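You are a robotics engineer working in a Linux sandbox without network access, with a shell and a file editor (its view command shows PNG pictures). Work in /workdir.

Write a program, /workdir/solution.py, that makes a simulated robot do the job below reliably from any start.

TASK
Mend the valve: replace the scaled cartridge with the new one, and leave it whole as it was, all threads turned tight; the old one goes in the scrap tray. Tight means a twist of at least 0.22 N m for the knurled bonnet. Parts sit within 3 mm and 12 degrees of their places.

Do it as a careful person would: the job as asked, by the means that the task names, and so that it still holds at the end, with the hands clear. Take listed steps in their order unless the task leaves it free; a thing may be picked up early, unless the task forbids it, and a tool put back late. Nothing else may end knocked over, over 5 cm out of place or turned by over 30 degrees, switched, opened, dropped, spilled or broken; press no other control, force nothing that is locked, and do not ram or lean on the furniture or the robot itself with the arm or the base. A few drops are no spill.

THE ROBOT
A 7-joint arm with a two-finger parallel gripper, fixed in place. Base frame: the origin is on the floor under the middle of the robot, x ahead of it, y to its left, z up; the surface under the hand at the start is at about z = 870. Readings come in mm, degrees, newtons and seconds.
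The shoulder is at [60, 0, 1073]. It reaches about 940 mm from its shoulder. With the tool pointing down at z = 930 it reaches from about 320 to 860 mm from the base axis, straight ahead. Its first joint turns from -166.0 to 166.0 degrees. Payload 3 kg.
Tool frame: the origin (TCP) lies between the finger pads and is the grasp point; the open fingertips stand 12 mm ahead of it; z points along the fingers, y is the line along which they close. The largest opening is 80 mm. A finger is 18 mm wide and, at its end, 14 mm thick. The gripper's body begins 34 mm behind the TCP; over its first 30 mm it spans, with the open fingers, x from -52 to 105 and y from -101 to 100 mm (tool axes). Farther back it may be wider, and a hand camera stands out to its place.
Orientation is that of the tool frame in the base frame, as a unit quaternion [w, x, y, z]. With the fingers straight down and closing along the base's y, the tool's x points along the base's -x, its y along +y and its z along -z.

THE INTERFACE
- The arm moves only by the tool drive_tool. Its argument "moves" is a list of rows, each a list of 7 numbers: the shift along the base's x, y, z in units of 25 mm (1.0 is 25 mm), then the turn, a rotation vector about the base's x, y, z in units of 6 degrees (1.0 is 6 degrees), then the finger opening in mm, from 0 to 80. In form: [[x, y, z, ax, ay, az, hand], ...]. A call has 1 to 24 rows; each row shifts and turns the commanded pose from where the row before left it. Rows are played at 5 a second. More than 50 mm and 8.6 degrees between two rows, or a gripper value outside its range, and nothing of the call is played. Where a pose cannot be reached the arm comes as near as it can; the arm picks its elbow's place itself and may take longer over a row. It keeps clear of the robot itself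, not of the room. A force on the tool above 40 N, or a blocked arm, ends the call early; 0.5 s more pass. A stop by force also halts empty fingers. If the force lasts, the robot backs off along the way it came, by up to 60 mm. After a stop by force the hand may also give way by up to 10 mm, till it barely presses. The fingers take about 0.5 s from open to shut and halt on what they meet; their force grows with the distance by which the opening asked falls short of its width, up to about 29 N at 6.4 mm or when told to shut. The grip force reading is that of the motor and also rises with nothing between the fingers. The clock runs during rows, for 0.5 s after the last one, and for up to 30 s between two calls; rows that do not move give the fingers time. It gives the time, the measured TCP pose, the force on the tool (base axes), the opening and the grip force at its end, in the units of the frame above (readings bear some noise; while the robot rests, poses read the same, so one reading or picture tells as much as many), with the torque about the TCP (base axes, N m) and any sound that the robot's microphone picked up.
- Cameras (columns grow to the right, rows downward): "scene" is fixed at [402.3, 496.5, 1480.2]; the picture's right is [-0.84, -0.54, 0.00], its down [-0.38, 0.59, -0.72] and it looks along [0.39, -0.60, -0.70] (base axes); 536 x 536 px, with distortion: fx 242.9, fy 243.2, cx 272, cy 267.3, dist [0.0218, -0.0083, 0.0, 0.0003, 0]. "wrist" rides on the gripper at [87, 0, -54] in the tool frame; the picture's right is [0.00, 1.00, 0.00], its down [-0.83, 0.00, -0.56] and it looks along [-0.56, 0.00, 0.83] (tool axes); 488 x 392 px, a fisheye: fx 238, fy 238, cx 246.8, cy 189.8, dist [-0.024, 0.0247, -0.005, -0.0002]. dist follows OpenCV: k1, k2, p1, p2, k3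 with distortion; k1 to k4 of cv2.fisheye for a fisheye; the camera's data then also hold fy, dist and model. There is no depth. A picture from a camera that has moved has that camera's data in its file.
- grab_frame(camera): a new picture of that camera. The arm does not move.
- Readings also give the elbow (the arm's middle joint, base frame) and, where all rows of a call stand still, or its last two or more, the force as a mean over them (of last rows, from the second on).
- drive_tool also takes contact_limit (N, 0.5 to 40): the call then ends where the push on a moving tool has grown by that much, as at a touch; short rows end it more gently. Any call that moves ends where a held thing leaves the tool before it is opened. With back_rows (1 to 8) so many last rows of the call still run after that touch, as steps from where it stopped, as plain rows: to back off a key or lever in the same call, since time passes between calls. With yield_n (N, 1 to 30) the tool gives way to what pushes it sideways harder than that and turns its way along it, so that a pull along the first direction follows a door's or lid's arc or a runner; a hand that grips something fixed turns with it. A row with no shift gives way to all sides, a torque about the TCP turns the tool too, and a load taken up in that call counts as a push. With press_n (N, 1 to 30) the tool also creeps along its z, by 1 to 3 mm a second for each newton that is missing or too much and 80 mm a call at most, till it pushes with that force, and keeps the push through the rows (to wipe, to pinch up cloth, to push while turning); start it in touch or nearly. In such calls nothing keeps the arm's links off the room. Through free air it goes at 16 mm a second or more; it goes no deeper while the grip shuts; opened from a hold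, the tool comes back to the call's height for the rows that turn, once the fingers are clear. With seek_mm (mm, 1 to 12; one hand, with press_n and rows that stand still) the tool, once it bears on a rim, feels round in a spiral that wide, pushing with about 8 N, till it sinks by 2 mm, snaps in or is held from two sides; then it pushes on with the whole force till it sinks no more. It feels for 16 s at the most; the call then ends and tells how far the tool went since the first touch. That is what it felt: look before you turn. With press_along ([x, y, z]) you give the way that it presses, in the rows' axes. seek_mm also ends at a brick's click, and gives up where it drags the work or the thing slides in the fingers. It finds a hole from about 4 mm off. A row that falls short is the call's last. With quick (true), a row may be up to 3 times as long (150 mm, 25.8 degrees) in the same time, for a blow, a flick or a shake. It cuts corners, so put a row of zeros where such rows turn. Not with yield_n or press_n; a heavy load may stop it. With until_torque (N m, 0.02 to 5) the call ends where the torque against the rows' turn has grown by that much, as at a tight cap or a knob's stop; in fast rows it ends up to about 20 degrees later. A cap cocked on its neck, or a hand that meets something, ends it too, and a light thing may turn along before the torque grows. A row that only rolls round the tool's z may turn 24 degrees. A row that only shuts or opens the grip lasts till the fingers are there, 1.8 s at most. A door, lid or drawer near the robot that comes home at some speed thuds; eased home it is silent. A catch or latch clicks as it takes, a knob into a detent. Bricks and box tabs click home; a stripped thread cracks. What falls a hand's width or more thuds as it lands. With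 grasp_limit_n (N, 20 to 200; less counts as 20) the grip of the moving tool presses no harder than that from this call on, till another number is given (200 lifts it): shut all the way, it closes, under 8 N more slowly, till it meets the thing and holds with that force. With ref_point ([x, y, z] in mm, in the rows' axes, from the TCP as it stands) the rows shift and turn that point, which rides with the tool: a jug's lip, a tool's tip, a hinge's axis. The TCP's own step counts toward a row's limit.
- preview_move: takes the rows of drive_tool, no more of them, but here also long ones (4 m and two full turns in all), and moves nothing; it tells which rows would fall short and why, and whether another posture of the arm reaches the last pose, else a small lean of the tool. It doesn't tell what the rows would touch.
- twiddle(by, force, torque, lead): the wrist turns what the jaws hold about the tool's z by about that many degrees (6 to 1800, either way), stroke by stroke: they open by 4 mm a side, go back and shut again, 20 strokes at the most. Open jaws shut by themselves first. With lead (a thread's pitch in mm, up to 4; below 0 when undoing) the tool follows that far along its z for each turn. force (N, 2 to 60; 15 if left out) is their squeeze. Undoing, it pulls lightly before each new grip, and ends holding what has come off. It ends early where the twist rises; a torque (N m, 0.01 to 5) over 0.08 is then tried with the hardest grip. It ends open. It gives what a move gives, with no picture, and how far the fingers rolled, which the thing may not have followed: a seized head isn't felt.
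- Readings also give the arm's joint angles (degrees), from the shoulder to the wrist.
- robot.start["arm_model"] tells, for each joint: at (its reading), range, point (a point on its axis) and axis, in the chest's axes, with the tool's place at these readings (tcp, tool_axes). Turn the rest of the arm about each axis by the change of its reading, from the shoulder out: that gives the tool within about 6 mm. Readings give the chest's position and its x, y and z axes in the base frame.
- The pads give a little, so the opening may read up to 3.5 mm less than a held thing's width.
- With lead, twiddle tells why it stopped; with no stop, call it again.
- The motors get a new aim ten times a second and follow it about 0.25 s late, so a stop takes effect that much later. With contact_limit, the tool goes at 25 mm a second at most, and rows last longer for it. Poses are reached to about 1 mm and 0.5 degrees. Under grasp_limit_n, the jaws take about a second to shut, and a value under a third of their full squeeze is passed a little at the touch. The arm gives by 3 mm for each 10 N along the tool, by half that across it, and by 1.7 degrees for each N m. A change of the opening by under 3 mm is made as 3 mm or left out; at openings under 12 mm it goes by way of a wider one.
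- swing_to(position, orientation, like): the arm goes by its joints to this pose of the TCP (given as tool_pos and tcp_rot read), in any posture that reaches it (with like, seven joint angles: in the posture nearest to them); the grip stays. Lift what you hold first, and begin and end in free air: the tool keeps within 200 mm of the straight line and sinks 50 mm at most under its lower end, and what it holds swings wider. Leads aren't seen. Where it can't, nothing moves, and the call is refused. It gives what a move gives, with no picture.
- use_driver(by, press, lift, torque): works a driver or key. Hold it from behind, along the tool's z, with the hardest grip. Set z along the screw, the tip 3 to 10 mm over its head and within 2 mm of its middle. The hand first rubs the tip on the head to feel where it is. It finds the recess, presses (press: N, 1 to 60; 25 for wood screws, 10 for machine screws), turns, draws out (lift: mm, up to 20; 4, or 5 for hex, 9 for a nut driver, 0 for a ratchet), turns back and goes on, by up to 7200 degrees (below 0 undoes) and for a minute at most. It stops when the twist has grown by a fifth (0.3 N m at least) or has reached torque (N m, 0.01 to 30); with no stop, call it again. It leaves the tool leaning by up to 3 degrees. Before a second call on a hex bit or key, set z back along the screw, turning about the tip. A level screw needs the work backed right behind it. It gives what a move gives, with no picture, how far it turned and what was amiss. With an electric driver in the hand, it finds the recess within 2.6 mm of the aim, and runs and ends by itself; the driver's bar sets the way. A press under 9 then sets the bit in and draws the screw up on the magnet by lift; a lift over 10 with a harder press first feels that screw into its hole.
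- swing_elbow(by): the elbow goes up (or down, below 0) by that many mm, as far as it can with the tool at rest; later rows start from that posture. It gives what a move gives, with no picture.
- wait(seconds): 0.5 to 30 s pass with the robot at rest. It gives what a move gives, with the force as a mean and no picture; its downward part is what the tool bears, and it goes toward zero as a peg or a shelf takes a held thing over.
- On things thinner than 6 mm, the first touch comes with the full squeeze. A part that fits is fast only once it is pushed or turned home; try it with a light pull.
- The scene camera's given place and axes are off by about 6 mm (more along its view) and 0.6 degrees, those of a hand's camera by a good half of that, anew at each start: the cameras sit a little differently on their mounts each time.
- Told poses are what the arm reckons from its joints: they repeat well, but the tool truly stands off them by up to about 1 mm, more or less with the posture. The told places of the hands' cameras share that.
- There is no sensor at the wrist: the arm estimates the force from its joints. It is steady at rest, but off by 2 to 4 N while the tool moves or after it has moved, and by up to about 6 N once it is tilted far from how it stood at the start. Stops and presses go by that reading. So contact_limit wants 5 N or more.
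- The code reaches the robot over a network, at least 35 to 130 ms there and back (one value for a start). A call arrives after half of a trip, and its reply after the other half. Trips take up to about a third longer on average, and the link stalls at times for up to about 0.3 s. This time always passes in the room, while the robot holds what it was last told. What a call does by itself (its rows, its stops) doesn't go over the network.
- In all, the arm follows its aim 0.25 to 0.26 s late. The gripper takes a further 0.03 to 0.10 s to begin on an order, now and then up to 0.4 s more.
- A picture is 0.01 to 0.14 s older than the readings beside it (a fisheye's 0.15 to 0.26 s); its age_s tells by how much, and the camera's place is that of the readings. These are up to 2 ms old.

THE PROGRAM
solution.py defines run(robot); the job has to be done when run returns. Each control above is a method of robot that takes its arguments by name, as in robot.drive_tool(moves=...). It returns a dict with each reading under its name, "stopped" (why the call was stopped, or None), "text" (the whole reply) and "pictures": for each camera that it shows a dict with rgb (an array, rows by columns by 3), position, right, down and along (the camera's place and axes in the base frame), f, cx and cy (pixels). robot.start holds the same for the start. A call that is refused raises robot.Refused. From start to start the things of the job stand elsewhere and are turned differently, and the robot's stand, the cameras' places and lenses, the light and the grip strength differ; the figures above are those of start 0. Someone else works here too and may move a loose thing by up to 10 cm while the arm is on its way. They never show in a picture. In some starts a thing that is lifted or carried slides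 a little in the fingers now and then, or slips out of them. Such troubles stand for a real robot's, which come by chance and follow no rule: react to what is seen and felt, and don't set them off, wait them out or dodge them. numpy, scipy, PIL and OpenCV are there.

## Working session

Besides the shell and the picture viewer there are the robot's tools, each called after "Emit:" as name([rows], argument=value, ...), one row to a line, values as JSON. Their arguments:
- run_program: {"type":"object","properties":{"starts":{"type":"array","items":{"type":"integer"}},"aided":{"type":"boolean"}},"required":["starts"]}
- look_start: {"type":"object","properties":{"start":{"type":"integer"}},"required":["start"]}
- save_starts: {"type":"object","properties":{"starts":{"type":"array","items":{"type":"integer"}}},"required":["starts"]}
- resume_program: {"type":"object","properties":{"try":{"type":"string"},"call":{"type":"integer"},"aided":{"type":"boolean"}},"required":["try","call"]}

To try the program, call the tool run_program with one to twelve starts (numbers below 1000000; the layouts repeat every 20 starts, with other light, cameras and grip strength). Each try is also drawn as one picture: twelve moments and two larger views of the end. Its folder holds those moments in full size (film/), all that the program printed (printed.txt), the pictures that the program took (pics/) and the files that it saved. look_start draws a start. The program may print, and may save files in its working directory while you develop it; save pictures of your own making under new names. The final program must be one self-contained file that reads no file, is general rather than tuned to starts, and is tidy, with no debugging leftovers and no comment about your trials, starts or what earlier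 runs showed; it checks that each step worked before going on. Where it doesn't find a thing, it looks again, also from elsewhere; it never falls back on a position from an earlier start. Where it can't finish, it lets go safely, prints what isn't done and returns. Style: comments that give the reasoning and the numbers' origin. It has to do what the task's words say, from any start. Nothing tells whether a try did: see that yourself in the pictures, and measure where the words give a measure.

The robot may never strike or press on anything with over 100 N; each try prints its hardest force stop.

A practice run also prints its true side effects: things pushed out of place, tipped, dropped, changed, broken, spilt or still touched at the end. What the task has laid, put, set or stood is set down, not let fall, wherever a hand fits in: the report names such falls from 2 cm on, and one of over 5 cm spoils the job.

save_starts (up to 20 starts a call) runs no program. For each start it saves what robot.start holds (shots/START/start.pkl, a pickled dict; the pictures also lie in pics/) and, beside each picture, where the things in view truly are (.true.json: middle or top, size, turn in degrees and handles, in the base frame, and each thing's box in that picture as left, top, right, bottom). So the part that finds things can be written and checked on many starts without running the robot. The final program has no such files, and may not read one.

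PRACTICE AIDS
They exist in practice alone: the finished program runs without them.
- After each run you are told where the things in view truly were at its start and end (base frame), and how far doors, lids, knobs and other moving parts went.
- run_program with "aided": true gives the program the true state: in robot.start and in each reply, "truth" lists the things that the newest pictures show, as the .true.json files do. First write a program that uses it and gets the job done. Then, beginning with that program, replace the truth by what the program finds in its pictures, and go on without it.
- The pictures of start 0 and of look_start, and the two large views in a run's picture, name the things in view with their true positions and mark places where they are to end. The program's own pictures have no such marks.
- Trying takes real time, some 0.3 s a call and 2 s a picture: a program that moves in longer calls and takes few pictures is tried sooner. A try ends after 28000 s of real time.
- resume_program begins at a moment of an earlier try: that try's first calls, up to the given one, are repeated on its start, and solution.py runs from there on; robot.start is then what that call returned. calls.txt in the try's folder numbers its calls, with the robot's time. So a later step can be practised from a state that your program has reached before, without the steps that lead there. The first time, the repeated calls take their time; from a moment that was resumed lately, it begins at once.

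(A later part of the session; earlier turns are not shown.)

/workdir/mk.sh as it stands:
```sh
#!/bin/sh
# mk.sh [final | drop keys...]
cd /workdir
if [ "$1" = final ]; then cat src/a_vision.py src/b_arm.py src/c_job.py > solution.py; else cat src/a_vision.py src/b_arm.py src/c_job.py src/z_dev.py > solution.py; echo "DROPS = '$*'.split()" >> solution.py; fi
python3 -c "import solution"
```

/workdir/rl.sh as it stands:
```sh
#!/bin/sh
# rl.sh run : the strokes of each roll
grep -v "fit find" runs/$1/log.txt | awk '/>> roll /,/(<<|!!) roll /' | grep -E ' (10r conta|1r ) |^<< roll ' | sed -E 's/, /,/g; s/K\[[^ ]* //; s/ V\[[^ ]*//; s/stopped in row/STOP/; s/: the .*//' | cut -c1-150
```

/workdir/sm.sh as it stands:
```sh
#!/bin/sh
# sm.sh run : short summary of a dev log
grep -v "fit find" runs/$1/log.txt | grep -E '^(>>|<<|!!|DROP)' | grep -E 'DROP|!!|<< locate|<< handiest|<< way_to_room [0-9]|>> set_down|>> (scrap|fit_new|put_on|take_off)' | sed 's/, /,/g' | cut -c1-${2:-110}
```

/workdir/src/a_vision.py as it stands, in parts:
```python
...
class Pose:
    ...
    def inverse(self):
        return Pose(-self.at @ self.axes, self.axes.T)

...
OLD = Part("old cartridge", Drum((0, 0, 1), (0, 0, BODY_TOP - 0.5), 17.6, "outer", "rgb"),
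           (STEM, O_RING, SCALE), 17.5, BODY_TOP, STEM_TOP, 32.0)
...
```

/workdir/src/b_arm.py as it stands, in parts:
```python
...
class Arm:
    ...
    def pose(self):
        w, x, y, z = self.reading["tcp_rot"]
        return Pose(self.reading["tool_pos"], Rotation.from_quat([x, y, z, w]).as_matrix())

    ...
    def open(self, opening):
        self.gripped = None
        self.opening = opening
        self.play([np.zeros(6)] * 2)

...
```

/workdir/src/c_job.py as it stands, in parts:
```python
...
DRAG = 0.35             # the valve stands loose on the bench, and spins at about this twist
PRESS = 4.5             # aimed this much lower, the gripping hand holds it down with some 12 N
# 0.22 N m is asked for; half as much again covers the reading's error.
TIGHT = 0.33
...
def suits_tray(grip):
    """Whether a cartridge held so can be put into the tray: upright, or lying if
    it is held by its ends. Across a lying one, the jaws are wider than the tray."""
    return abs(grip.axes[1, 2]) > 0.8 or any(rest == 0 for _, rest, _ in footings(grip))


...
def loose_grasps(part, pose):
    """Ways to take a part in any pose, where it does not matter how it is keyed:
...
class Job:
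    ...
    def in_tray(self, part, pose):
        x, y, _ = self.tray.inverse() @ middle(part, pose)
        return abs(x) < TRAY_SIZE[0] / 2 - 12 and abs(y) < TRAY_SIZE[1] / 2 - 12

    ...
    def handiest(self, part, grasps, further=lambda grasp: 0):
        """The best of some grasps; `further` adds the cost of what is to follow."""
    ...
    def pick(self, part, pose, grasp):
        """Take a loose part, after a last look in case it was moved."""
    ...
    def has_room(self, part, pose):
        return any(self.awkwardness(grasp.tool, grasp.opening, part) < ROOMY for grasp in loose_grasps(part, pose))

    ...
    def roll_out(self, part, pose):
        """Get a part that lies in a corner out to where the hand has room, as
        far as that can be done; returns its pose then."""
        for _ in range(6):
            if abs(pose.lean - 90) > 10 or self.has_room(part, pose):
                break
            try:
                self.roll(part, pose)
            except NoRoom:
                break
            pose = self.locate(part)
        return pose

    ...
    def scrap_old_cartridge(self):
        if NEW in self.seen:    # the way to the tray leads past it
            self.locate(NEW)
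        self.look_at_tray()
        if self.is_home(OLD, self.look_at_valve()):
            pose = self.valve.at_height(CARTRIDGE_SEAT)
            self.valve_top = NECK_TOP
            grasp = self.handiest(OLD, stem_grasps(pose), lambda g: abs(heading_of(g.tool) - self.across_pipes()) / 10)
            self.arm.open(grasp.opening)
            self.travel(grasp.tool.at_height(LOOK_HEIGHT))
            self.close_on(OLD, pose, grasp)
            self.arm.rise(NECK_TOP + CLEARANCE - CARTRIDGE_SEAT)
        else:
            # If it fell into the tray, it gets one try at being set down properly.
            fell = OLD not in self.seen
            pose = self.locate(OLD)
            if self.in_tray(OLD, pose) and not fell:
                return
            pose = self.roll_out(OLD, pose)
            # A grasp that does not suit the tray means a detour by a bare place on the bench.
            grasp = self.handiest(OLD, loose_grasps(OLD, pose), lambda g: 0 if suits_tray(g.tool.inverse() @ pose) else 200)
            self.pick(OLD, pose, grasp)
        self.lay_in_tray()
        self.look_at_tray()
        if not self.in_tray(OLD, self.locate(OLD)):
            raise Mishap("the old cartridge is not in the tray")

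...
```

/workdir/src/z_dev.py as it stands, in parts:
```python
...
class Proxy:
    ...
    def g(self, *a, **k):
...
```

```bash
cd /workdir && cat runs/044_start5/printed.txt; ./sm.sh 044_start5; ./rl.sh 044_start5; ls runs/044_start5 | head -20
```

```text
DROP Potray tray
Trouble: the part slipped out of the fingers.
Trouble: the fingers met something at the old cartridge.
DROP Pnblock block
Trouble: the part slipped out of the fingers.
Trouble: the valve does not show clearly.
Trouble: the new cartridge has moved.
Trouble: the part slipped out of the fingers.
The valve is mended.
>> take_off_bonnet
>> set_down <[656.6,60.6,889.0] yaw 150.0 lean 180.0>
>> scrap_old_cartridge
<< locate <[531.5,317.4,870.2] yaw 0.0 lean 0.0> 
<< handiest Grasp<[604.5,224.4,997.5] yaw -89.7 lean 180.0> h 90 
DROP Potray tray
!! scrap_old_cartridge the part slipped out of the fingers
>> scrap_old_cartridge
<< locate <[530.8,317.8,870.1] yaw 0.0 lean 0.0> 
<< locate <[532.9,463.0,891.5] yaw -139.0 lean 90.0> 
<< way_to_room 10 
<< way_to_room 80 
<< locate <[530.3,466.5,891.5] yaw -138.3 lean 90.0> 
<< way_to_room 80 
<< locate <[546.4,450.6,891.5] yaw -135.1 lean 90.0> 
<< way_to_room 50 
<< locate <[575.7,423.7,887.5] yaw -133.2 lean 90.0> 
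<< handiest Grasp<[554.8,401.4,893.0] yaw -43.2 lean 162.0> h 137 
!! close_on the fingers met something at the old cartridge
!! pick the fingers met something at the old cartridge
!! scrap_old_cartridge the fingers met something at the old cartridge
>> scrap_old_cartridge
<< locate <[531.0,317.6,870.2] yaw 0.0 lean 0.0> 
<< locate <[575.8,423.9,891.5] yaw -132.8 lean 90.0> 
>> fit_new_cartridge
<< locate <[531.0,316.9,870.1] yaw 0.0 lean 0.0> 
<< handiest Grasp<[531.0,316.9,925.6] yaw -71.0 lean 180.0> h 109 
DROP Pnblock block
!! fit_new_cartridge the part slipped out of the fingers
>> fit_new_cartridge
<< locate <[583.8,325.0,887.5] yaw 154.4 lean 90.0> 
<< way_to_room 20 
<< locate <[588.2,333.8,887.5] yaw 153.9 lean 90.0> 
<< handiest Grasp<[566.7,344.4,889.0] yaw 123.9 lean 180.0> h -56 
>> set_down <[507.3,538.3,889.3] yaw -165.0 lean 180.0>
<< locate <[536.6,557.6,887.5] yaw -164.1 lean 90.0> 
<< handiest Grasp<[505.8,548.9,893.0] yaw -164.1 lean 147.0> h 16 
>> set_down <[731.3,81.2,906.9] yaw -75.0 lean 138.0>
<< locate <[731.4,81.4,870.0] yaw 0.0 lean 0.0> 
<< handiest Grasp<[731.4,81.4,929.5] yaw 150.0 lean 154.0> h -30 
!! bring_over_valve the valve does not show clearly
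!! fit_new_cartridge the valve does not show clearly
>> set_down <[620.3,125.5,933.9] yaw -90.0 lean 156.0>
>> fit_new_cartridge
<< locate <[619.6,124.7,870.1] yaw 0.0 lean 0.0> 
<< handiest Grasp<[619.6,124.7,925.6] yaw -89.0 lean 180.0> h 91 
!! pick the new cartridge has moved
!! fit_new_cartridge the new cartridge has moved
>> fit_new_cartridge
<< locate <[594.3,47.6,870.0] yaw 55.4 lean 0.0> 
<< handiest Grasp<[594.3,47.6,925.5] yaw -85.0 lean 180.0> h 95 
!! bring_over_valve the part slipped out of the fingers
!! fit_new_cartridge the part slipped out of the fingers
>> fit_new_cartridge
<< locate <[585.5,44.4,870.0] yaw 178.4 lean 0.0> 
<< handiest Grasp<[585.5,44.4,925.5] yaw -78.0 lean 180.0> h 102 
#134 t217.1 1r  [521.0,445.3,930.0] h89.8 l0.3 F [0.1,2.4,-1.7] Mz -0.03 w 0.0 S[511,443,891]-49/90 N[531,319,900]-159/0 
#137 t221.6 1r  [521.3,445.3,921.1] h89.9 l0.3 F [-1.9,-1.1,5.6] Mz -0.09 w 0.0 S[512,442,890]-49/90 N[531,319,900]-159/0 
#138 t224.1 10r conta [514.0,453.8,921.1] h90.0 l0.3 F [1.0,0.2,7.5] Mz -0.08 w 0.0 S[509,447,891]-49/90 N[531,319,900]-159/0 
<< roll None 
#155 t267.6 1r  [511.0,457.2,929.6] h90.0 l0.1 F [1.7,1.9,-1.0] Mz -0.16 w 0.0 S[508,446,891]-49/90 N[531,319,900]-159/0 
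#158 t272.3 1r  [511.4,457.6,921.0] h90.0 l0.3 F [0.9,0.4,9.4] Mz -0.13 w 0.0 S[509,447,891]-49/90 N[531,319,900]-159/0 
#159 t274.8 10r conta [539.9,425.5,921.2] h90.2 l0.3 F [-3.6,3.7,7.4] Mz -0.17 w 0.0 S[528,428,890]-45/90 N[531,319,900]-159/0 
<< roll None 
#176 t318.2 1r  [527.2,440.0,930.2] h90.2 l0.2 F [1.1,1.6,-0.4] Mz -0.14 w 0.0 S[526,429,891]-45/90 N[531,319,900]-159/0 
#178 t321.4 1r  [527.8,440.3,921.0] h90.0 l0.6 F [-1.6,-2.2,14.3] Mz -0.04 w 0.0 S[527,428,890]-45/90 N[531,319,900]-159/0 
#179 t323.9 10r conta [557.5,412.0,921.2] h89.8 l0.6 F [-2.0,3.7,13.0] Mz 0.0 w 0.0 S[556,402,890]-43/90 N[531,319,900]-159/0 
<< roll None 
#268 t485.9 1r  [562.0,328.6,926.4] h75.0 l0.1 F [1.9,0.8,-0.3] Mz 0.09 w 0.0 S[556,402,891]-43/90 N[556,338,888]64/90 
#271 t490.4 1r  [563.0,328.7,919.6] h75.0 l0.2 F [-1.1,-0.6,9.9] Mz 0.01 w 0.0 S[556,402,891]-43/90 N[557,339,888]64/90 
#272 t493.0 10r conta [572.2,347.1,920.3] h75.0 l0.2 F [0.2,0.3,8.5] Mz -0.11 w 0.0 S[560,410,890]-41/90 N[561,348,889]64/90 
<< roll None 
01.pkl
02.pkl
03.pkl
04.pkl
05.pkl
06.pkl
07.pkl
08.pkl
09.pkl
10.pkl
100.pkl
101.pkl
102.pkl
103.pkl
104.pkl
105.pkl
106.pkl
107.pkl
108.pkl
11.pkl
```

```bash
cd /workdir && grep -n "look_at_tray" runs/044_start5/log.txt | cut -c1-150; for s in 1 2 10 14 17; do echo == $s; cat runs/044_start$s/printed.txt; grep "<< look_at_tray" runs/044_start$s/log.txt | cut -c1-150; done
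```

```text
115:>> look_at_tray
118:<< look_at_tray 0.49 <[519.2, 461.3, 874.0] yaw 68.3 lean 0.0>
155:>> look_at_tray
158:<< look_at_tray 0.25 <[519.1, 461.1, 874.0] yaw 68.4 lean 0.0>
407:>> look_at_tray
412:<< look_at_tray 51.20 <[557.6, 427.4, 874.0] yaw 68.4 lean 0.0>
== 1
DROP Potray tray
Trouble: the part slipped out of the fingers.
Trouble: there is no room for the hand to reach into the tray.
DROP Pnblock block
Trouble: the part slipped out of the fingers.
The valve is mended.
<< look_at_tray 0.19 <[505.1, 424.0, 874.0] yaw 98.4 lean 0.0>
<< look_at_tray 0.34 <[505.3, 423.7, 874.0] yaw 98.4 lean 0.0>
<< look_at_tray 2.76 <[502.6, 423.0, 874.0] yaw 98.3 lean 0.0>
<< look_at_tray 0.14 <[502.7, 423.1, 874.0] yaw 98.7 lean 0.0>
== 2
DROP Potray tray
Trouble: the part slipped out of the fingers.
Trouble: the old cartridge has moved.
DROP Pnblock block
Trouble: the part slipped out of the fingers.
The valve is mended.
<< look_at_tray 0.86 <[509.9, 467.8, 874.0] yaw 96.1 lean 0.0>
<< look_at_tray 2.18 <[508.0, 466.8, 874.0] yaw 95.8 lean 0.0>
<< look_at_tray 1.15 <[509.1, 467.0, 874.0] yaw 96.1 lean 0.0>
== 10
DROP Potray tray
Trouble: the part slipped out of the fingers.
Trouble: the jaws did not close on the part.
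DROP Pnblock block
Trouble: the part slipped out of the fingers.
The valve is mended.
<< look_at_tray 0.42 <[528.9, 459.8, 874.0] yaw 102.6 lean 0.0>
<< look_at_tray 2.39 <[526.8, 461.0, 874.0] yaw 102.7 lean 0.0>
<< look_at_tray 1.80 <[527.1, 462.8, 874.0] yaw 102.3 lean 0.0>
== 14
DROP Potray tray
Trouble: the part slipped out of the fingers.
Trouble: there is no room for the hand to take the old cartridge.
DROP Pnblock block
Trouble: the part slipped out of the fingers.
Trouble: the new cartridge has moved.
Trouble: the new cartridge has moved.
The valve is mended.
<< look_at_tray 0.82 <[465.7, 422.2, 874.0] yaw 81.3 lean 0.0>
<< look_at_tray 1.65 <[464.1, 421.8, 874.0] yaw 81.4 lean 0.0>
<< look_at_tray 0.24 <[463.8, 421.8, 874.0] yaw 81.9 lean 0.0>
== 17
DROP Potray tray
Trouble: the part slipped out of the fingers.
Trouble: there is no room for the hand to reach into the tray.
DROP Pnblock block
Trouble: the part slipped out of the fingers.
Trouble: there is no room for the hand to take the new cartridge.
Trouble: there is no room for the hand to take the new cartridge.
Trouble: there is no room for the hand to take the new cartridge.
Trouble: there is no room for the hand to take the new cartridge.
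Not done: fit the new cartridge; screw the bonnet on tight.
<< look_at_tray 0.58 <[554.0, 360.5, 874.0] yaw 92.1 lean 0.0>
<< look_at_tray 3.93 <[550.1, 360.5, 874.0] yaw 92.8 lean 0.0>
<< look_at_tray 0.83 <[550.0, 359.6, 874.0] yaw 92.8 lean 0.0>
<< look_at_tray 0.22 <[549.8, 359.7, 874.0] yaw 92.7 lean 0.0>
```

```bash
cd /workdir && python3 - <<'EOF'
import re
p='src/c_job.py'
s=open(p).read()
old='''        """Get a part that lies in a corner out to where the hand has room, as
        far as that can be done; returns its pose then."""
        for _ in range(6):
            if abs(pose.lean - 90) > 10 or self.has_room(part, pose):
                break
'''
new='''        """Get a part that lies in a corner out to where the hand has room, as
        far as that can be done; returns its pose then."""
        for _ in range(6):
            # Not in the tray: that is light, and would be dragged along.
            if abs(pose.lean - 90) > 10 or self.in_tray(part, pose) or self.has_room(part, pose):
                break
'''
assert old in s
s=s.replace(old,new)
old='''            # A grasp that does not suit the tray means a detour by a bare place on the bench.
            grasp = self.handiest(OLD, loose_grasps(OLD, pose), lambda g: 0 if suits_tray(g.tool.inverse() @ pose) else 200)
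            self.pick(OLD, pose, grasp)
'''
new='''
            def detour(grasp):
                """With a grasp that does not suit the tray, it has to be put down and taken anew."""
                return 0 if suits_tray(grasp.tool.inverse() @ pose) else 200

            self.pick(OLD, pose, self.handiest(OLD, loose_grasps(OLD, pose), detour))
'''
assert old in s
s=s.replace(old,new)
old='''PRESS = 4.5             # aimed this much lower, the gripping hand holds it down with some 12 N
'''
new='''PRESS = 4.5             # aimed this much lower, the hand bears on a thing with some 12 N
'''
assert old in s
s=s.replace(old,new)
open(p,'w').write(s)
EOF
awk 'length>120{print FILENAME": "FNR}' src/a_vision.py src/b_arm.py src/c_job.py; cat src/b_arm.py
```

```text
# --------------------------------------------------------------------- arm

class Mishap(Exception):
    """A step did not work out and has to be begun again."""


class NoRoom(Mishap):
    """The hand does not fit in, or the arm does not reach, in any of the ways tried."""


DOWN = np.diag([-1.0, 1.0, -1.0])   # the tool's axes, pointing down at heading 0
FINGER_WIDTH = 18.0
SWING = 135.0   # the hand turns this far to either side of its easy heading


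def hand(at, heading, tilt=0.0):
    """A tool pose: pointing down, turned about the vertical by `heading`, and
    tilted about the line of the jaws (above 0 lifts the camera's side)."""
    return Pose(at, spin(z=heading) @ DOWN @ spin(y=tilt))


def easy_heading(at):
    """The heading at which the last joint stands in the middle of its range."""
    return bearing(at) + 45


def heading_of(tool):
    """A tool pose's heading, counted the way round that the last joint allows."""
    easy = easy_heading(tool.at)
    return easy + wrap(bearing(tool.axes[:, 1]) - 90 - easy)


def strain(tool):
    return abs(heading_of(tool) - easy_heading(tool.at))


def within_reach(place, height):
    """The point at a height over a place, drawn towards the robot as far as the
    arm needs; it reaches 860 mm near the bench, and less the higher it is."""
    reach = 850 - 0.33 * (height - BENCH)
    return np.array([*np.multiply(place[:2], min(1, reach / apart(place, (0, 0)))), height])


def between(start, end, step, turn):
    """Tool poses all along a straight way, at most `step` mm and `turn` degrees apart."""
    ends = np.array([[*p.at, heading_of(p), *rotation_vector(hand(p.at, heading_of(p)).axes.T @ p.axes)]
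                     for p in (start, end)])
    shift, turned = (np.linalg.norm(change) for change in np.split(ends[1] - ends[0], [3]))
    return [Pose(row[:3], spin(z=row[3]) @ DOWN @ spin(*row[4:]))
            for row in np.linspace(*ends, int(max(shift / step, turned / turn)) + 2)]


def finger_points(opening):
    """The corners of each finger in the tool frame, from the sizes in the task."""
    return np.array([[(x, side * (opening / 2 + out), z) for x in (-FINGER_WIDTH / 2, FINGER_WIDTH / 2)
                      for out, z in ((0, 12), (14, 12), (26, -20), (0, -20))] for side in (-1, 1)])


def hand_points(opening):
    """Points on the hand and the wrist in the tool frame. Along the edges that
    may come lowest they lie so close that the tray's rim cannot pass between."""
    body = grid(np.linspace(-52, 52, 7), np.linspace(-101, 101, 21), [-34])
    back = grid([-52, 0, 52], np.linspace(-101, 101, 9), [-64, -94])
    camera = grid(np.linspace(60, 105, 6), np.linspace(-25, 25, 6), [-54, -85])
    wrist = [(55 * np.cos(turn), 55 * np.sin(turn), z) for turn in np.arange(0, 6.2, 0.52) for z in (-130, -170, -210)]
    # Nothing else may come between the jaws, or it would be pinched too.
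    jaws = grid([0], np.linspace(-1, 1, 15) * (opening / 2 + 14), [12])
    return np.vstack([body, back, camera, wrist, jaws, *finger_points(opening)])


class Arm:
    """Turns poses into rows for drive_tool, and watches the grip."""

    def __init__(self, robot):
        self.robot = robot
        self.reading = robot.start
        self.opening = 80.0
        self.gripped = None     # width of what the jaws hold

    @property
    def pose(self):
        w, x, y, z = self.reading["tcp_rot"]
        return Pose(self.reading["tool_pos"], Rotation.from_quat([x, y, z, w]).as_matrix())

    def rows(self, steps):
        """Steps (shift, rotation vector) in the units of drive_tool."""
        return [[float(v) for v in (*np.divide(step[:3], 25), *np.divide(step[3:], 6), self.opening)]
                for step in steps]

    def play(self, steps, **stops):
        """Play steps. False if one of `stops` ended them."""
        for first in range(0, len(steps), 24):
            self.reading = self.robot.drive_tool(moves=self.rows(steps[first:first + 24]), **stops)
            if self.gripped and self.reading["grip_width"] < self.gripped - 5:
                self.gripped = None
                raise Mishap("the part slipped out of the fingers")
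            if self.reading["stopped"]:
                if not stops:
                    raise Mishap(self.reading["stopped"])
                return False
        return True

    def way(self, targets, step, turn):
        """Steps through some tool poses, of at most `step` mm and `turn` degrees."""
        poses = [self.pose]
        for target in targets:
            poses += between(poses[-1], target, step, turn)[1:]
        return [(*b.at - a.at, *rotation_vector(b.axes @ a.axes.T)) for a, b in zip(poses, poses[1:])]

    def reaches(self, *targets):
        return "would fall short" not in self.robot.preview_move(moves=self.rows(self.way(targets, 150, 20)))

    def goto(self, *targets, step=45.0):
        # The arm lags its aim, and the pictures lag the arm: end on a still row.
        self.play(self.way(targets, step, 8) + [np.zeros(6)])
        miss = targets[-1].inverse() @ self.pose
        if np.linalg.norm(miss.at) > 8 or np.linalg.norm(rotation_vector(miss.axes)) > 5:
            raise Mishap("the arm fell short of its aim")

    def settle(self, target, point=(0, 0, 0)):
        """Go to a pose, and correct it for a point of the tool. About half of
        the error is play in the joints, which changes with the next move."""
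        self.goto(target, step=20)
        self.play([(*(target @ point - self.pose @ point) / 2, 0, 0, 0)])

    def feel_down(self, height, step=1.5):
        """Sink to a height of the TCP, or until something bears the tool.

        The force reading is noisy, so a touch counts only if a second push
        gains no ground.
        """
        for _ in range(6):
            before = self.pose.at[2]
            count = int(abs(before - height) / step) + 1
            if self.play([(0, 0, (height - before) / count, 0, 0, 0)] * count, contact_limit=6):
                break
            if before - self.pose.at[2] < 0.7:
                break

    def rise(self, by, step=10.0, rest=0):
        """Shift the aim up (or down). Against something fixed, that is a push."""
        count = int(abs(by) / step) + 1
        self.play([(0, 0, by / count, 0, 0, 0)] * count + [np.zeros(6)] * rest)

    def roll(self, by, step=23.9, rest=0, **stops):
        """Turn about the vertical through the TCP; returns how far it went."""
        before = heading_of(self.pose)
        count = int(abs(by) / step - 1e-6) + 1
        self.play([(0, 0, 0, 0, 0, by / count)] * count + [np.zeros(6)] * rest, **stops)
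        return heading_of(self.pose) - before

    def open(self, opening):
        self.gripped = None
        self.opening = opening
        self.play([np.zeros(6)] * 2)

    def grip(self, width):
        """Shut the jaws on something of a known width."""
        self.opening = 0.0
        self.play([np.zeros(6)] * 2)
        if abs(self.reading["grip_width"] - width) > 3.6:    # the pads give by up to 3.5 mm
            raise Mishap("the jaws did not close on the part")
        self.gripped = self.reading["grip_width"]

    def load(self):
        """The upward force on the tool, as a mean over some still rows."""
        self.play([np.zeros(6)] * 3)
        return self.reading["mean force"][2]
```

```bash
cd /workdir && sed -n 1,300p src/a_vision.py
```

```text
"""Replace the scaled cartridge of a shower valve with the new one.

The bonnet is unscrewed and parked on the bench, the old cartridge goes into
the scrap tray, the new one goes into the valve with its lug in the slot, and
the bonnet is screwed back on until the wrist feels it tight.

All things are found with the wrist camera, by fitting the outlines of
cylinders to edges in its pictures. Every step begins by looking and ends with
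a check, so a step that went wrong (a part was moved, or slipped) is simply
begun again. Units are mm, degrees, N and N m.
"""
from collections import namedtuple
from contextlib import suppress
from itertools import islice

import cv2
import numpy as np
from scipy import ndimage
from scipy.optimize import least_squares
from scipy.spatial.transform import Rotation


# ---------------------------------------------------------------- geometry

def unit(vectors):
    return vectors / (np.linalg.norm(vectors, axis=-1, keepdims=True) + 1e-9)


def wrap(angle):
    return (angle + 180) % 360 - 180


def spin(x=0.0, y=0.0, z=0.0):
    """The matrix of a rotation vector."""
    return Rotation.from_rotvec([x, y, z], degrees=True).as_matrix()


def rotation_vector(matrix):
    return Rotation.from_matrix(matrix).as_rotvec(degrees=True)


def bearing(vector):
    return np.degrees(np.arctan2(vector[1], vector[0]))


def apart(a, b):
    """The distance between two places, seen from above."""
    return np.hypot(a[0] - b[0], a[1] - b[1])


def grid(*axes):
    return np.stack(np.meshgrid(*axes, indexing="ij"), -1).reshape(-1, len(axes))


class Pose:
    """A rigid frame. `pose @ other` chains frames or carries points out of it."""

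    def __init__(self, at=(0, 0, 0), axes=np.eye(3)):
        self.at = np.array(at, float)
        self.axes = axes

    def __matmul__(self, other):
        if isinstance(other, Pose):
            return Pose(self @ other.at, self.axes @ other.axes)
        return np.asarray(other, float) @ self.axes.T + self.at

    def inverse(self):
        return Pose(-self.at @ self.axes, self.axes.T)

    def shifted(self, x=0.0, y=0.0, z=0.0):
        return Pose(self.at + (x, y, z), self.axes)

    def at_height(self, z):
        return self.shifted(z=z - self.at[2])

    @property
    def yaw(self):
        return bearing(self.axes[:, 0])

    @property
    def lean(self):
        """The angle between the frame's z and straight up."""
        return np.degrees(np.arccos(np.clip(self.axes[2, 2], -1, 1)))


# ------------------------------------------------------------------- parts
# Sizes were measured on the parts, from pictures and by touch. A part's frame
# has its origin in the middle of its underside, z up along its axis, and x
# towards the key: the cartridge's lug, or the valve's slot and blue pipe.

BENCH = 870.0           # height of the bench top, as the task gives it
NECK_TOP = BENCH + 106  # rim of the valve's bore
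CARTRIDGE_SEAT = BENCH + 72   # underside of a cartridge that is fully home
BONNET_SEAT = BENCH + 89      # underside of the bonnet when it is tight
PITCH = 2.0             # of the bonnet's thread
THREAD = 4 * 360.0      # from where the thread takes to the seat
SLEEVE_Z = 53.0         # the pipes' coloured sleeves, above the bench
SLEEVE_FROM, SLEEVE_TO = 77.1, 115.2    # and from the valve's axis
BODY_TOP, STEM_TOP = 42.0, 61.0         # of a cartridge
STEM_WIDTH = 10.0       # its square stem: 8.5 across the flats, 12 across the corners
TRAY_SIZE = (130.0, 75.0)
TRAY_FLOOR, TRAY_RIM = BENCH + 4, BENCH + 22
# A part that is let go at this lean settles on the nearest face; it would
# take twice as much to make it tip the other way.
SETTLES = 16

# A cylinder from end `a` to end `b`. `channel` is the picture channel in which
# its edges are sought, and `edges` says which of them show there:
#   "outer"  the silhouette          "crown"  only its arc at end b
#   "band"   the side's outline      "rim"    the whole circle at end b
#   "ring"   the circle at end b, where the side faces the eye
#   "sunk"   the circle at end b, deep in a cup: only from within 27 degrees
Drum = namedtuple("Drum", "a b radius edges channel")

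VALVE = (Drum((SLEEVE_FROM, 0, SLEEVE_Z), (SLEEVE_TO, 0, SLEEVE_Z), 7.8, "band", "blue"),
         Drum((-SLEEVE_FROM, 0, SLEEVE_Z), (-SLEEVE_TO, 0, SLEEVE_Z), 7.8, "band", "red"))
CLOSED_VALVE = VALVE + (Drum((0, 0, 89), (0, 0, 117), 25.3, "crown", "rgb"),)
# What the hand has to keep off, as upright columns: x, y, radius and top.
VALVE_COLUMNS = np.vstack([grid(np.arange(-110, 111, 20), [0], [17], [70]),             # pipes
                           grid([0], [-34, 34], [16], [70]),                            # side plugs
                           grid(np.arange(-108, 109, 12), [-31, 31], [15], [38])])      # wooden block

# `marks` are details that tell a part's top from its underside. `height` is
# that of its body, and `length` includes the stem; `hold` is the height at
# which the jaws best take the body.
Part = namedtuple("Part", "name body marks radius height length hold")
STEM = Drum((0, 0, BODY_TOP), (0, 0, STEM_TOP), 5.0, "outer", "rgb")
O_RING = Drum((0, 0, 9), (0, 0, 9.8), 17.7, "ring", "line")
SCALE = Drum((0, 0, BODY_TOP - 1), (0, 0, BODY_TOP), 17.0, "rim", "rgb")      # a white crust on the top
HOLE = Drum((0, 0, 27), (0, 0, 28), 8.6, "rim", "rgb")
BORE = Drum((0, 0, 1), (0, 0, 0), 21.5, "rim", "rgb")
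INNER_HOLE = Drum((0, 0, 27), (0, 0, 26), 8.6, "sunk", "rgb")
# A cartridge's ends are chamfered by 1 mm.
NEW = Part("new cartridge", Drum((0, 0, 1), (0, 0, BODY_TOP - 1), 17.5, "outer", "blue"),
           (STEM, O_RING), 17.5, BODY_TOP, STEM_TOP, 32.0)
OLD = Part("old cartridge", Drum((0, 0, 1), (0, 0, BODY_TOP - 0.5), 17.6, "outer", "rgb"),
           (STEM, O_RING, SCALE), 17.5, BODY_TOP, STEM_TOP, 32.0)
BONNET = Part("bonnet", Drum((0, 0, 0), (0, 0, 28), 25.3, "outer", "rgb"),
              (HOLE, BORE, INNER_HOLE), 25.4, 28.0, 28.0, 14.0)


def middle(part, pose):
    return pose @ (0, 0, part.height / 2)


def hull(part, pose):
    """Points on a part's two rims and at its tip."""
    turns = np.radians(np.arange(0, 360, 20))
    rims = [(part.radius * np.cos(turn), part.radius * np.sin(turn), z) for turn in turns for z in (0, part.height)]
    return pose @ [*rims, (0, 0, part.length)]


def at_rest(part, pose, floor):
    """A pose that nearly stands or lies on a floor, made to do so exactly."""
    lean = 90 * round(pose.lean / 90)
    if abs(pose.lean - lean) > SETTLES or hull(part, pose)[:, 2].min() > floor + 6:
        return pose
    level = Pose(middle(part, pose), spin(z=bearing(pose.axes[:, 2])) @ spin(y=lean)) @ Pose((0, 0, -part.height / 2))
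    return level.shifted(z=floor - hull(part, level)[:, 2].min())


def tray_rim(tray, inset):
    """Points all round the tray's rim, so far inside its outer edge."""
    points = grid(np.linspace(-1, 1, 21), np.linspace(-1, 1, 13))
    points = points[abs(points).max(1) == 1] * (np.array(TRAY_SIZE) / 2 - inset)
    return tray.at_height(TRAY_RIM) @ np.pad(points, ((0, 0), (0, 1)))


def outline(drum, eyes, spacing):
    """Points on a drum's edges as seen from each eye, all in the part's frame.

    Returns the points, the edge's direction at each, and which of them show.
    """
    a, b = np.array(drum.a, float), np.array(drum.b, float)
    axis = unit(b - a)
    first = unit(np.cross(axis, (0, 1, 0)))
    angles = np.linspace(0, 2 * np.pi, int(2 * np.pi * drum.radius / spacing) + 6, endpoint=False)
    ring = np.outer(np.cos(angles), first) + np.outer(np.sin(angles), np.cross(axis, first))
    side = (eyes - a) @ ring.T > drum.radius
    # A line on the side is lost where that is seen at a grazing angle.
    square = (eyes - a) @ ring.T > drum.radius + 0.3 * np.linalg.norm(eyes - a, axis=1, keepdims=True)
    steep = (unit(eyes - b) @ axis > np.cos(np.radians(27)))[:, None]
    pieces = []
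    for end, outward in ((a, -1), (b, 1)):
        face = (outward * (eyes - end) @ axis > 0)[:, None] & np.ones_like(side)
        top = face & (outward > 0)
        shows = {"outer": side != face, "crown": top & ~side, "band": side, "rim": top,
                 "ring": square & (outward > 0), "sunk": top & steep}[drum.edges]
        pieces.append((end + drum.radius * ring, np.cross(axis, ring), shows))
    if drum.edges in ("outer", "band"):
        # The two lines along which the line of sight grazes the side.
        radial = eyes - a - np.outer((eyes - a) @ axis, axis)
        cosine = np.minimum(drum.radius / (np.linalg.norm(radial, axis=1, keepdims=True) + 1e-9), 1)
        count = int(np.linalg.norm(b - a) / spacing)
        line = a + np.outer((np.arange(count) + 0.5) / count, b - a)
        for sign in (-1, 1):
            graze = cosine * unit(radial) + sign * np.sqrt(1 - cosine ** 2) * np.cross(axis, unit(radial))
            pieces.append((line + drum.radius * graze[:, None], axis, np.tile(cosine < 1, count)))
    points = [np.broadcast_to(p, shows.shape + (3,)) for p, _, shows in pieces]
    ways = [np.broadcast_to(w, shows.shape + (3,)) for _, w, shows in pieces]
    return np.concatenate(points, 1), np.concatenate(ways, 1), np.hstack([p[2] for p in pieces])


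# ------------------------------------------------------------------ vision

def sample(image, pixels):
    """Interpolated values of an image with channels, at (column, row) pixels."""
    where = [pixels[..., 1], pixels[..., 0]]
    return np.stack([ndimage.map_coordinates(image[..., c], where, order=1, mode="nearest")
                     for c in range(image.shape[2])], -1)


class View:
    """A picture of the wrist's fisheye camera, with its place."""

    def __init__(self, picture, mount):
        told = Pose(picture["position"], np.array([picture[k] for k in ("right", "down", "along")]).T)
        self.pose = told @ mount
        self.focus = np.array([picture["f"], picture["fy"]])
        self.centre = np.array([picture["cx"], picture["cy"]])
        self.lens = np.r_[1, picture["dist"]]
        self.rgb = picture["rgb"].astype(np.float32)
        red, green, blue = cv2.split(self.rgb)
        # Linear in the colours, so that blur does not shift an edge. In "blue"
        # and "red" the thing is brighter than wood, brass and copper.
        self.channels = {"rgb": self.rgb, "blue": (blue - red)[..., None],
                         "red": (red - 2 * green)[..., None], "line": self.rgb.max(-1, keepdims=True)}
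        # Masks by colour ratios, which hold in any brightness; the small
        # offsets keep out the grain of dark places.
        red, green, blue = cv2.split(cv2.GaussianBlur(self.rgb, (0, 0), 0.8))
        self.blue = (blue > 1.35 * red + 8) & (blue > 1.15 * green + 4)
        self.red = (red > 1.75 * green + 8) & (red > 1.6 * blue + 8) & (green < 1.35 * blue + 8)
        self.brass = (blue < 0.55 * red) & ~self.red | (green > 235)    # it may glare
        # The room shows inside the lens's circle and above the gripper's body.
        rows, columns = red.shape
        self.open = np.zeros(red.shape, np.uint8)
        cv2.circle(self.open, np.int32(self.centre), int(1.03 * self.focus[0]), 1, -1)
        cv2.rectangle(self.open, (0, 0), (columns - 1, rows - 1), 0, 5)
        self.open[int(0.85 * rows):] = 0

    def hide(self, corners):
        """Leave out what lies behind a convex body close to the camera."""
        cv2.fillConvexPoly(self.open, cv2.convexHull(np.int32(self.project(corners))), 0)

    def project(self, points, correction=Pose()):
        local = (self.pose @ correction).inverse() @ points
        angle = np.arctan2(np.hypot(local[..., 0], local[..., 1]), local[..., 2])
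        radius = angle * np.polyval(self.lens[::-1], angle ** 2)
        return self.centre + self.focus * unit(local[..., :2]) * radius[..., None]

    def on_plane(self, pixels, height):
        """Where the pixels' rays meet a level plane; far away if they do not."""
        offset = (np.asarray(pixels, float) - self.centre) / self.focus
        angles = np.linspace(0, 1.5, 300)
        angle = np.interp(np.linalg.norm(offset, axis=-1, keepdims=True),
                          angles * np.polyval(self.lens[::-1], angles ** 2), angles)
        rays = np.concatenate([unit(offset) * np.sin(angle), np.cos(angle)], -1) @ self.pose.axes.T
        return self.pose.at + rays * (height - self.pose.at[2]) / np.minimum(rays[..., 2:], -0.01)

    def shows(self, pixels):
        return ndimage.map_coordinates(self.open, [pixels[..., 1], pixels[..., 0]], order=0) > 0

    def trace(self, drum, pose, spacing, shifts=np.zeros((1, 3))):
        """A drum's outline for each shift of its part: points in the part's
        frame, their pixels, the outward normals there, and which are in view."""
        points, ways, shown = outline(drum, pose.inverse() @ (self.pose.at - shifts), spacing)
        pixels = self.project(pose @ points + shifts[:, None])
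        normals = unit(self.project(pose @ (points + 0.1 * ways) + shifts[:, None]) - pixels)
        normals = normals[..., ::-1] * (1, -1)
        inner = self.project(pose @ (np.add(drum.a, drum.b) / 2) + shifts[:, None])
        normals *= np.sign(np.sum((pixels - inner) * normals, -1, keepdims=True))
        return points, pixels, normals, shown & self.shows(pixels)

    def step_across(self, channel, pixels, normals, half):
        """How much a channel falls across pixels; for "rgb" how much it changes,
        and for "line" how much darker it is there than to both sides."""
        image = self.channels[channel]
        if channel == "line":
            sides = np.minimum(sample(image, pixels - 3 * normals), sample(image, pixels + 3 * normals))
            return (sides - sample(image, pixels))[..., 0]
        change = sample(image, pixels - half * normals) - sample(image, pixels + half * normals)
        return np.linalg.norm(change, axis=-1) if channel == "rgb" else change[..., 0]

    def score(self, drum, pose, shifts, reach=2.0):
        """From 0 to 1, how well a drum's outline lies within `reach` pixels of
        edges, for each shift."""
        _, pixels, normals, shown = self.trace(drum, pose, 10.0, shifts)
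        across = self.step_across(drum.channel, pixels, normals, reach)
        along = self.step_across(drum.channel, pixels, normals[..., ::-1] * (1, -1), reach)
        return np.sum(np.clip((across - abs(along)) / 40, 0, 1) * shown, 1) / np.maximum(shown.sum(1), 12)

    def find_edges(self, channel, pixels, normals, reach):
        """The offset of the best edge along each normal, and a weight for it."""
        offsets = np.arange(-reach - 0.5, reach + 0.6, 0.5)
        normals = normals[:, None]
        steps = self.step_across(channel, pixels[:, None] + offsets[:, None] * normals, normals, 0.5)
        best = 1 + np.argmax(steps[:, 1:-1] * (1 - 0.4 * (offsets[1:-1] / reach) ** 2), 1)
        before, peak, after = (steps[np.arange(len(best)), best + k] for k in (-1, 0, 1))
        # Grain makes steps of up to 6 grey levels; a clear edge has 20 or more.
        found = (peak >= np.maximum(before, after)) & (peak > 6)
```

```bash
cd /workdir && sed -n 300,590p src/a_vision.py
```

```text
        found = (peak >= np.maximum(before, after)) & (peak > 6)
        between = 0.25 * (before - after) / np.minimum(before - 2 * peak + after, -1e-6)
        # The parts are darker than the bench, whose light spills 0.3 px over them.
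        return found * (offsets[best] + between + 0.3), found * np.minimum(peak / 20, 1)


# `support` is the share of the outline that lies on a clear edge.
Fit = namedtuple("Fit", "pose support correction")


def fit(drums, pose, views, spread, pivot=None, reaches=(5, 3, 2), mount_spread=(0,) * 6):
    """Move a part's pose until its outline lies on the edges in the views.

    `spread` says how far it is expected to shift along and turn about the axes
    of `pivot` (0: not at all), and `mount_spread` the same for the camera on
    its mount. `reaches` are the pixels searched on each side, round by round.
    """
    pivot = pivot or Pose(pose.at)
    local = pivot.inverse() @ pose
    spread = np.array([*spread, *mount_spread], float)
    free = spread > 0

    def unpack(x):
        d = np.zeros(12)
        d[free] = x * spread[free]
        return pivot @ Pose(d[:3], spin(*d[3:6])) @ local, Pose(d[6:9], spin(*d[9:]))

    def misses(x):
        moved, correction = unpack(x)
        return np.concatenate([np.sum((view.project(moved @ points, correction) - edges) * normals, 1)
                               for view, points, edges, normals, _ in matches])

    def cost(x):
        # Edges that belong to something else count no more than a near miss.
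        miss = misses(x)
        return np.r_[weights * miss / np.hypot(1, 2 * miss / reach), x]

    x = np.zeros(free.sum())
    for reach in reaches:
        moved, correction = unpack(x)
        matches = []
        for view in views:
            for drum in drums:
                points, _, normals, shown = view.trace(drum, moved, 3.0)
                points, normals = points[shown], normals[shown]
                pixels = view.project(moved @ points, correction)
                offsets, weights = view.find_edges(drum.channel, pixels, normals, reach)
                matches.append((view, points, pixels + offsets[:, None] * normals, normals, weights))
        weights = np.concatenate([match[-1] for match in matches])
        x = least_squares(cost, x, max_nfev=15).x
    moved, correction = unpack(x)
    # A few points at the picture's border must not pass for a whole outline.
    return Fit(moved, np.sum(weights * (abs(misses(x)) < 1.2)) / max(len(weights), 24), correction)


def blobs(mask, least):
    """The pixels of each patch of a mask that has at least so many."""
    count, labels = cv2.connectedComponents(mask.astype(np.uint8))
    sizes = np.bincount(labels.ravel())
    return [np.argwhere(labels == k)[:, ::-1] for k in range(1, count) if sizes[k] >= least]


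def find_valve(view):
    """The valve's pose, from a blue and a red sleeve the right distance apart."""
    blue, red = ([view.on_plane(blob.mean(0), BENCH + SLEEVE_Z) for blob in blobs(mask, 12)]
                 for mask in (view.blue, view.red))
    fits = []
    for cold in blue:
        for hot in red:
            # The bonnet may hide a part of the far sleeve, hence the wide margin.
            if abs(apart(cold, hot) - SLEEVE_FROM - SLEEVE_TO) < 28 and apart(cold, (0, 0)) < 1000:
                guess = Pose((cold + hot) / 2, spin(z=bearing(cold - hot))).at_height(BENCH)
                fits.append(fit(VALVE, guess, [view], (10, 10, 0, 0, 0, 5), reaches=(9, 6, 3, 2)))
    best = max(fits, key=lambda found: found.support, default=None)
    return best.pose if best and best.support > 0.55 else None


def calibrate(pictures, valve):
    """Fit the valve's pose and the camera's mount to pictures at several headings.

    An offset of the camera turns with the hand and the valve does not, which
    tells the two apart.
    """
    # Each picture alone shows the valve displaced by the camera's offset,
    # which can reach 10 mm: too far for the edges of all to be matched at once.
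    shifts = grid(np.arange(-24, 25, 2.0), np.arange(-24, 25, 2.0), np.arange(-15, 16, 3.0))
    equations, displacements = [], []
    for picture in pictures:
        view = View(picture, Pose())
        shift = shifts[np.argmax(sum(view.score(drum, valve, shifts) for drum in CLOSED_VALVE))]
        alone = fit(CLOSED_VALVE, valve.shifted(*shift), [view], (3, 3, 3, 0, 0, 2))
        equations.append(np.hstack([np.eye(3, 2), -view.pose.axes]))
        displacements.append(alone.pose.at - valve.at)
    x, y, *offset = np.linalg.lstsq(np.vstack(equations), np.hstack(displacements), rcond=None)[0]
    found = fit(CLOSED_VALVE, valve.shifted(x, y), [View(picture, Pose(offset)) for picture in pictures],
                (5, 5, 0, 0, 0, 3), reaches=(6, 4, 2, 2), mount_spread=(3, 3, 3, 0.35, 0.35, 0.35))
    return found._replace(correction=Pose(offset) @ found.correction)


def find_tray(view):
    """The tray's pose, with x along it: the red patch that has its size."""
    for blob in blobs(view.red, 150):
        places = view.on_plane(blob, TRAY_RIM - 3)[:, :2].astype(np.float32)
        centre, sides, angle = cv2.minAreaRect(places)
        if np.all(abs(np.sort(sides)[::-1] - TRAY_SIZE) < 14):
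            return Pose((*centre, TRAY_FLOOR), spin(z=angle + 90 * (sides[1] > sides[0])))
    return None


def tray_is_at(view, tray):
    """Whether the tray is still there, from a view that may show only some of it."""
    pixels = view.project(tray_rim(tray, 9))
    whole = cv2.morphologyEx(view.red.astype(np.float32), cv2.MORPH_CLOSE, np.ones((21, 21)))    # despite its gloss
    red = sample(whole[..., None], pixels[view.shows(pixels)])
    return len(red) > 15 and red.mean() > 0.8


def cartridge_in(view, valve):
    """The cartridge whose top shows in the valve. None if there is only brass:
    the bonnet is on, or the bore is empty."""
    ring = [(13 * np.cos(turn), 13 * np.sin(turn), BODY_TOP) for turn in np.arange(0, 6.2, 0.2)]
    red, _, blue = np.median(sample(view.rgb, view.project(valve.at_height(CARTRIDGE_SEAT) @ ring)), 0)
    # Blue over red is 0.35 for brass, 0.85 for the scale and 2.7 for the new plastic.
    return NEW if blue > 1.5 * red else OLD if blue > 0.6 * red else None


def height_on_valve(view, valve, part, seat):
    """How far above its seat a part stands in or on the valve, to 2 mm; None
    if it does not. Only the far edge of its top is sure to show."""
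    drums = [part.body._replace(edges="crown", channel="rgb"), *([HOLE] if part is BONNET else [])]
    fits = [fit(drums, valve.at_height(seat + z), [view], (0.7, 0.7, 3, 0, 0, 0), reaches=(3, 2))
            for z in range(0, 16, 4)]
    found = max(fits, key=lambda one: one.support)
    return found.pose.at[2] - seat if found.support > 0.4 else None


def coloured_like(view, part):
    return view.blue if part is NEW else view.brass if part is BONNET else ~(view.blue | view.red)


def change(view, earlier):
    """From 0 to 1, how much each pixel's tint differs from a picture taken at
    the same pose. Unlike the brightness, the tint ignores shadows."""
    logs = (np.log(cv2.GaussianBlur(one.rgb, (0, 0), 1) + 10) for one in (view, earlier))
    now, then = (log[..., 1:] - log[..., :1] for log in logs)
    now -= np.median(now - then, axis=(0, 1))
    # Poses repeat to a pixel, so only what exceeds the neighbours counts.
    around = np.ones((3, 3))
    excess = np.maximum(now - cv2.dilate(then, around), cv2.erode(then, around) - now).max(-1)
    # Grain gives 0.02, and the old cartridge on wood 0.15.
    return np.clip((excess - 0.02) / 0.1, 0, 1)


def leads(part, views, earlier, centre):
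    """Places where several wide views agree that a part may be, the likeliest first."""
    places = disc(centre, 440, 5, BENCH + np.arange(16, 130, 8))
    places = places[apart(places.T, (0, 0)) < 860]
    pixels = [view.project(places) for view in views]
    # Blue is sign enough for the new cartridge; the others look too much like wood.
    signs = [coloured_like(view, part) * view.open * (1.0 if part is NEW else change(view, then))
             for view, then in zip(views, earlier)]
    while True:
        votes = np.prod([sample(cv2.GaussianBlur(sign, (0, 0), 6)[..., None], where)[:, 0] + 0.05
                         for sign, where in zip(signs, pixels)], 0)
        best = np.argmax(votes)
        if votes[best] < 0.003:     # more than one view alone can give
            return
        yield places[best]
        for sign, where in zip(signs, pixels):
            cv2.circle(sign, np.int32(where[best]), 18, 0, -1)      # a part's size from up there


def disc(centre, radius, step, heights):
    """Places on a grid within a circle, at some heights."""
    steps = np.arange(-radius, radius + 1, step)
    places = grid(steps + centre[0], steps + centre[1], heights)
    return places[apart(places.T, centre) <= radius]


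def guesses(views, part, leans, middles, reach):
    """Rough poses of a part with one of some leans and its middle at one of
    some places: the best first, and each unlike those before."""
    for view in views:
        share = cv2.blur(coloured_like(view, part).astype(np.float32), (15, 15))
        middles = middles[sample(share[..., None], view.project(middles))[:, 0] > 0.4]
    if not len(middles):
        return
    poses = [Pose(axes=spin(z=yaw) @ spin(y=lean)) @ Pose((0, 0, -part.height / 2))
             for lean in leans for yaw in range(0, 360, 15 if lean % 180 else 360)]
    axes = np.array([pose.axes[:, 2] for pose in poses])
    scores = np.array([sum(view.score(part.body, pose, middles, reach) for view in views) for pose in poses])
    while scores.max() > 0:
        which, where = np.unravel_index(np.argmax(scores), scores.shape)
        yield poses[which].shifted(*middles[where])
        scores[np.ix_(abs(axes @ axes[which]) > 0.9, np.linalg.norm(middles - middles[where], axis=1) < 10)] = 0


def find_standing(view, part, place):
    """The pose of a part that still stands upright at about a place, from one view."""
    rough = guesses([view], part, [0], disc(place, 18, 3, [place[2]]), 2)
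    fits = [fit([part.body], pose, [view], (4, 4, 1, 0, 0, 0)) for pose in islice(rough, 3)]
    best = max(fits, key=lambda found: found.support, default=None)
    return best.pose if best and best.support > 0.52 else None


def find_fallen(views, part, place, floor):
    """The pose of a part that lies near a place in any way, with its middle
    above the height `floor`, from views on all sides of it."""
    heights = max(place[2], floor) + np.arange(-24, 25, 6)
    rough = guesses(views, part, range(0, 91, 18), disc(place, 24, 4, heights[heights > floor]), 3)
    # Most often it lies flat, on the bench or 4 mm higher in the tray. Among all
    # poses, those that follow the edges of its shadow can crowd that one out.
    flat = guesses(views, part, [90], disc(place, 24, 3, [BENCH + 2 + part.radius]), 2)
    centre, end_for_end = Pose((0, 0, part.height / 2)), Pose((0, 0, part.height), spin(y=180))
    fits = [fit([part.body, *part.marks], one, views, (5, 5, 5, 15, 15, 0), one @ centre, (6, 4, 3, 2))
            for pose in (*islice(rough, 8), *islice(flat, 5)) for one in (pose, pose @ end_for_end)]
    best = max((found for found in fits if middle(part, found.pose)[2] > floor),
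               key=lambda found: found.support, default=None)
    return best.pose if best and best.support > 0.4 else None


def find_key(view, pose):
    """The upright new cartridge's pose, turned so that x points to its lug.

    A white stripe on the top marks the lug. Returns None if it does not show.
    """
    angles = np.arange(360.0)
    radii, turns = np.meshgrid(np.arange(9.5, 16, 1.0), np.radians(angles), indexing="ij")
    points = pose @ np.stack([radii * np.cos(turns), radii * np.sin(turns), np.full_like(radii, BODY_TOP)], -1)
    whiteness = sample(view.rgb, view.project(points)).min(-1)
    # The stem, whose end may glint, hides what lies behind it.
    hidden = np.zeros(radii.shape, bool)
    for height in np.linspace(BODY_TOP, STEM_TOP, 6):
        hidden |= np.linalg.norm(view.project(points) - view.project(pose @ (0, 0, height)), axis=-1) \
            < 7 * view.focus[0] / np.linalg.norm(pose @ (0, 0, height) - view.pose.at)
    profile = np.sum((whiteness - np.median(whiteness)) * ~hidden, 0) / np.maximum(np.sum(~hidden, 0), 2)
    # The stripe is 3 mm wide: about 14 degrees of this ring.
    ridge = ndimage.gaussian_filter1d(profile, 4, mode="wrap") - ndimage.gaussian_filter1d(profile, 20, mode="wrap")
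    best = np.argmax(ridge)
    rival = ridge[abs(wrap(angles - best)) > 30].max()
    if ridge[best] < max(12, 2 * rival):
        return None
    return pose @ Pose(axes=spin(z=angles[best]))


class Clutter:
    """A map of where the bench is not bare, from one view."""

    CELL = 4.0

    def __init__(self, view, centre):
        steps = np.arange(-440, 441, self.CELL)
        self.corner = centre[:2] + steps[0]
        self.places = grid(steps + centre[0], steps + centre[1], [BENCH]).reshape(len(steps), len(steps), 3)
        pixels = view.project(self.places)
        # The tint does not depend on light and shade; the median wipes out
        # grain and thin lines such as joints in the top.
        colour = cv2.medianBlur(sample(view.rgb, pixels), 5) + 8
        tint = np.log(colour[..., 0] / colour[..., 2])
        # Most of what lies round the valve is bench, so that gives the bench's tint.
        tint -= np.median(tint[np.linalg.norm(self.places - centre, axis=-1) < 200])
        # Stone, cloth and paper are greyer than wood, but so is wood in glare.
        self.map = (tint < np.where(colour[..., 0] > 255, -0.22, -0.10)) | (tint > 0.18) | ~view.shows(pixels)
        # The tray and the new cartridge are kept track of by themselves.
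        tracked = cv2.dilate((view.blue | view.red).astype(np.float32), np.ones((7, 7)))
        self.map &= sample(tracked[..., None], pixels)[..., 0] < 0.5
        # A patch over 130 mm wide is the floor if it lies on the robot's side. Else it
        # is hidden by something tall, like the lamp, which gets a berth of 35 mm.
        cores = self.distances(~ndimage.binary_fill_holes(self.map)) > 65
        behind = self.places[..., 0] > centre[0]
        self.tall = self.distances(cores & behind) < 65 + 35
        self.floor = self.distances(cores & ~behind) < 65 + self.CELL

    def distances(self, cells):
        """For each place of the map, its distance from the nearest of some cells."""
        return ndimage.distance_transform_edt(~cells) * self.CELL

    def cells(self, points):
        return tuple(np.clip(np.int32((points[:, :2] - self.corner) / self.CELL + 0.5), 0, len(self.map) - 1).T)

    def under(self, points, tall=False):
        """Which of the points lie over clutter, or over tall clutter."""
        cells = self.cells(points)
        return self.tall[cells] if tall else self.map[cells] & ~self.floor[cells]

    def mark(self, place, radius):
        self.map |= apart(self.places.T, place).T < radius
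```

```bash
cd /workdir && ./mk.sh final && cp solution.py final_v3.py && rm -rf src_v6 && cp -r src src_v6 && (python3 -m pyflakes solution.py 2>&1 | head); wc -l solution.py; python3 - <<'EOF'
import ast,re,collections
s=open('/workdir/solution.py').read()
t=ast.parse(s)
names=set()
for n in ast.walk(t):
    if isinstance(n,(ast.FunctionDef,ast.ClassDef)): names.add(n.name)
for n in t.body:
    if isinstance(n,ast.Assign):
        for x in ast.walk(n.targets[0]):
            if isinstance(x,ast.Name): names.add(x.id)
for n in sorted(names):
    c=len(re.findall(r'\b'+n+r'\b',s))
    if c<2: print('unused',n)
EOF
```

```text
python3.13: No module named pyflakes
1579 solution.py
unused __matmul__
```

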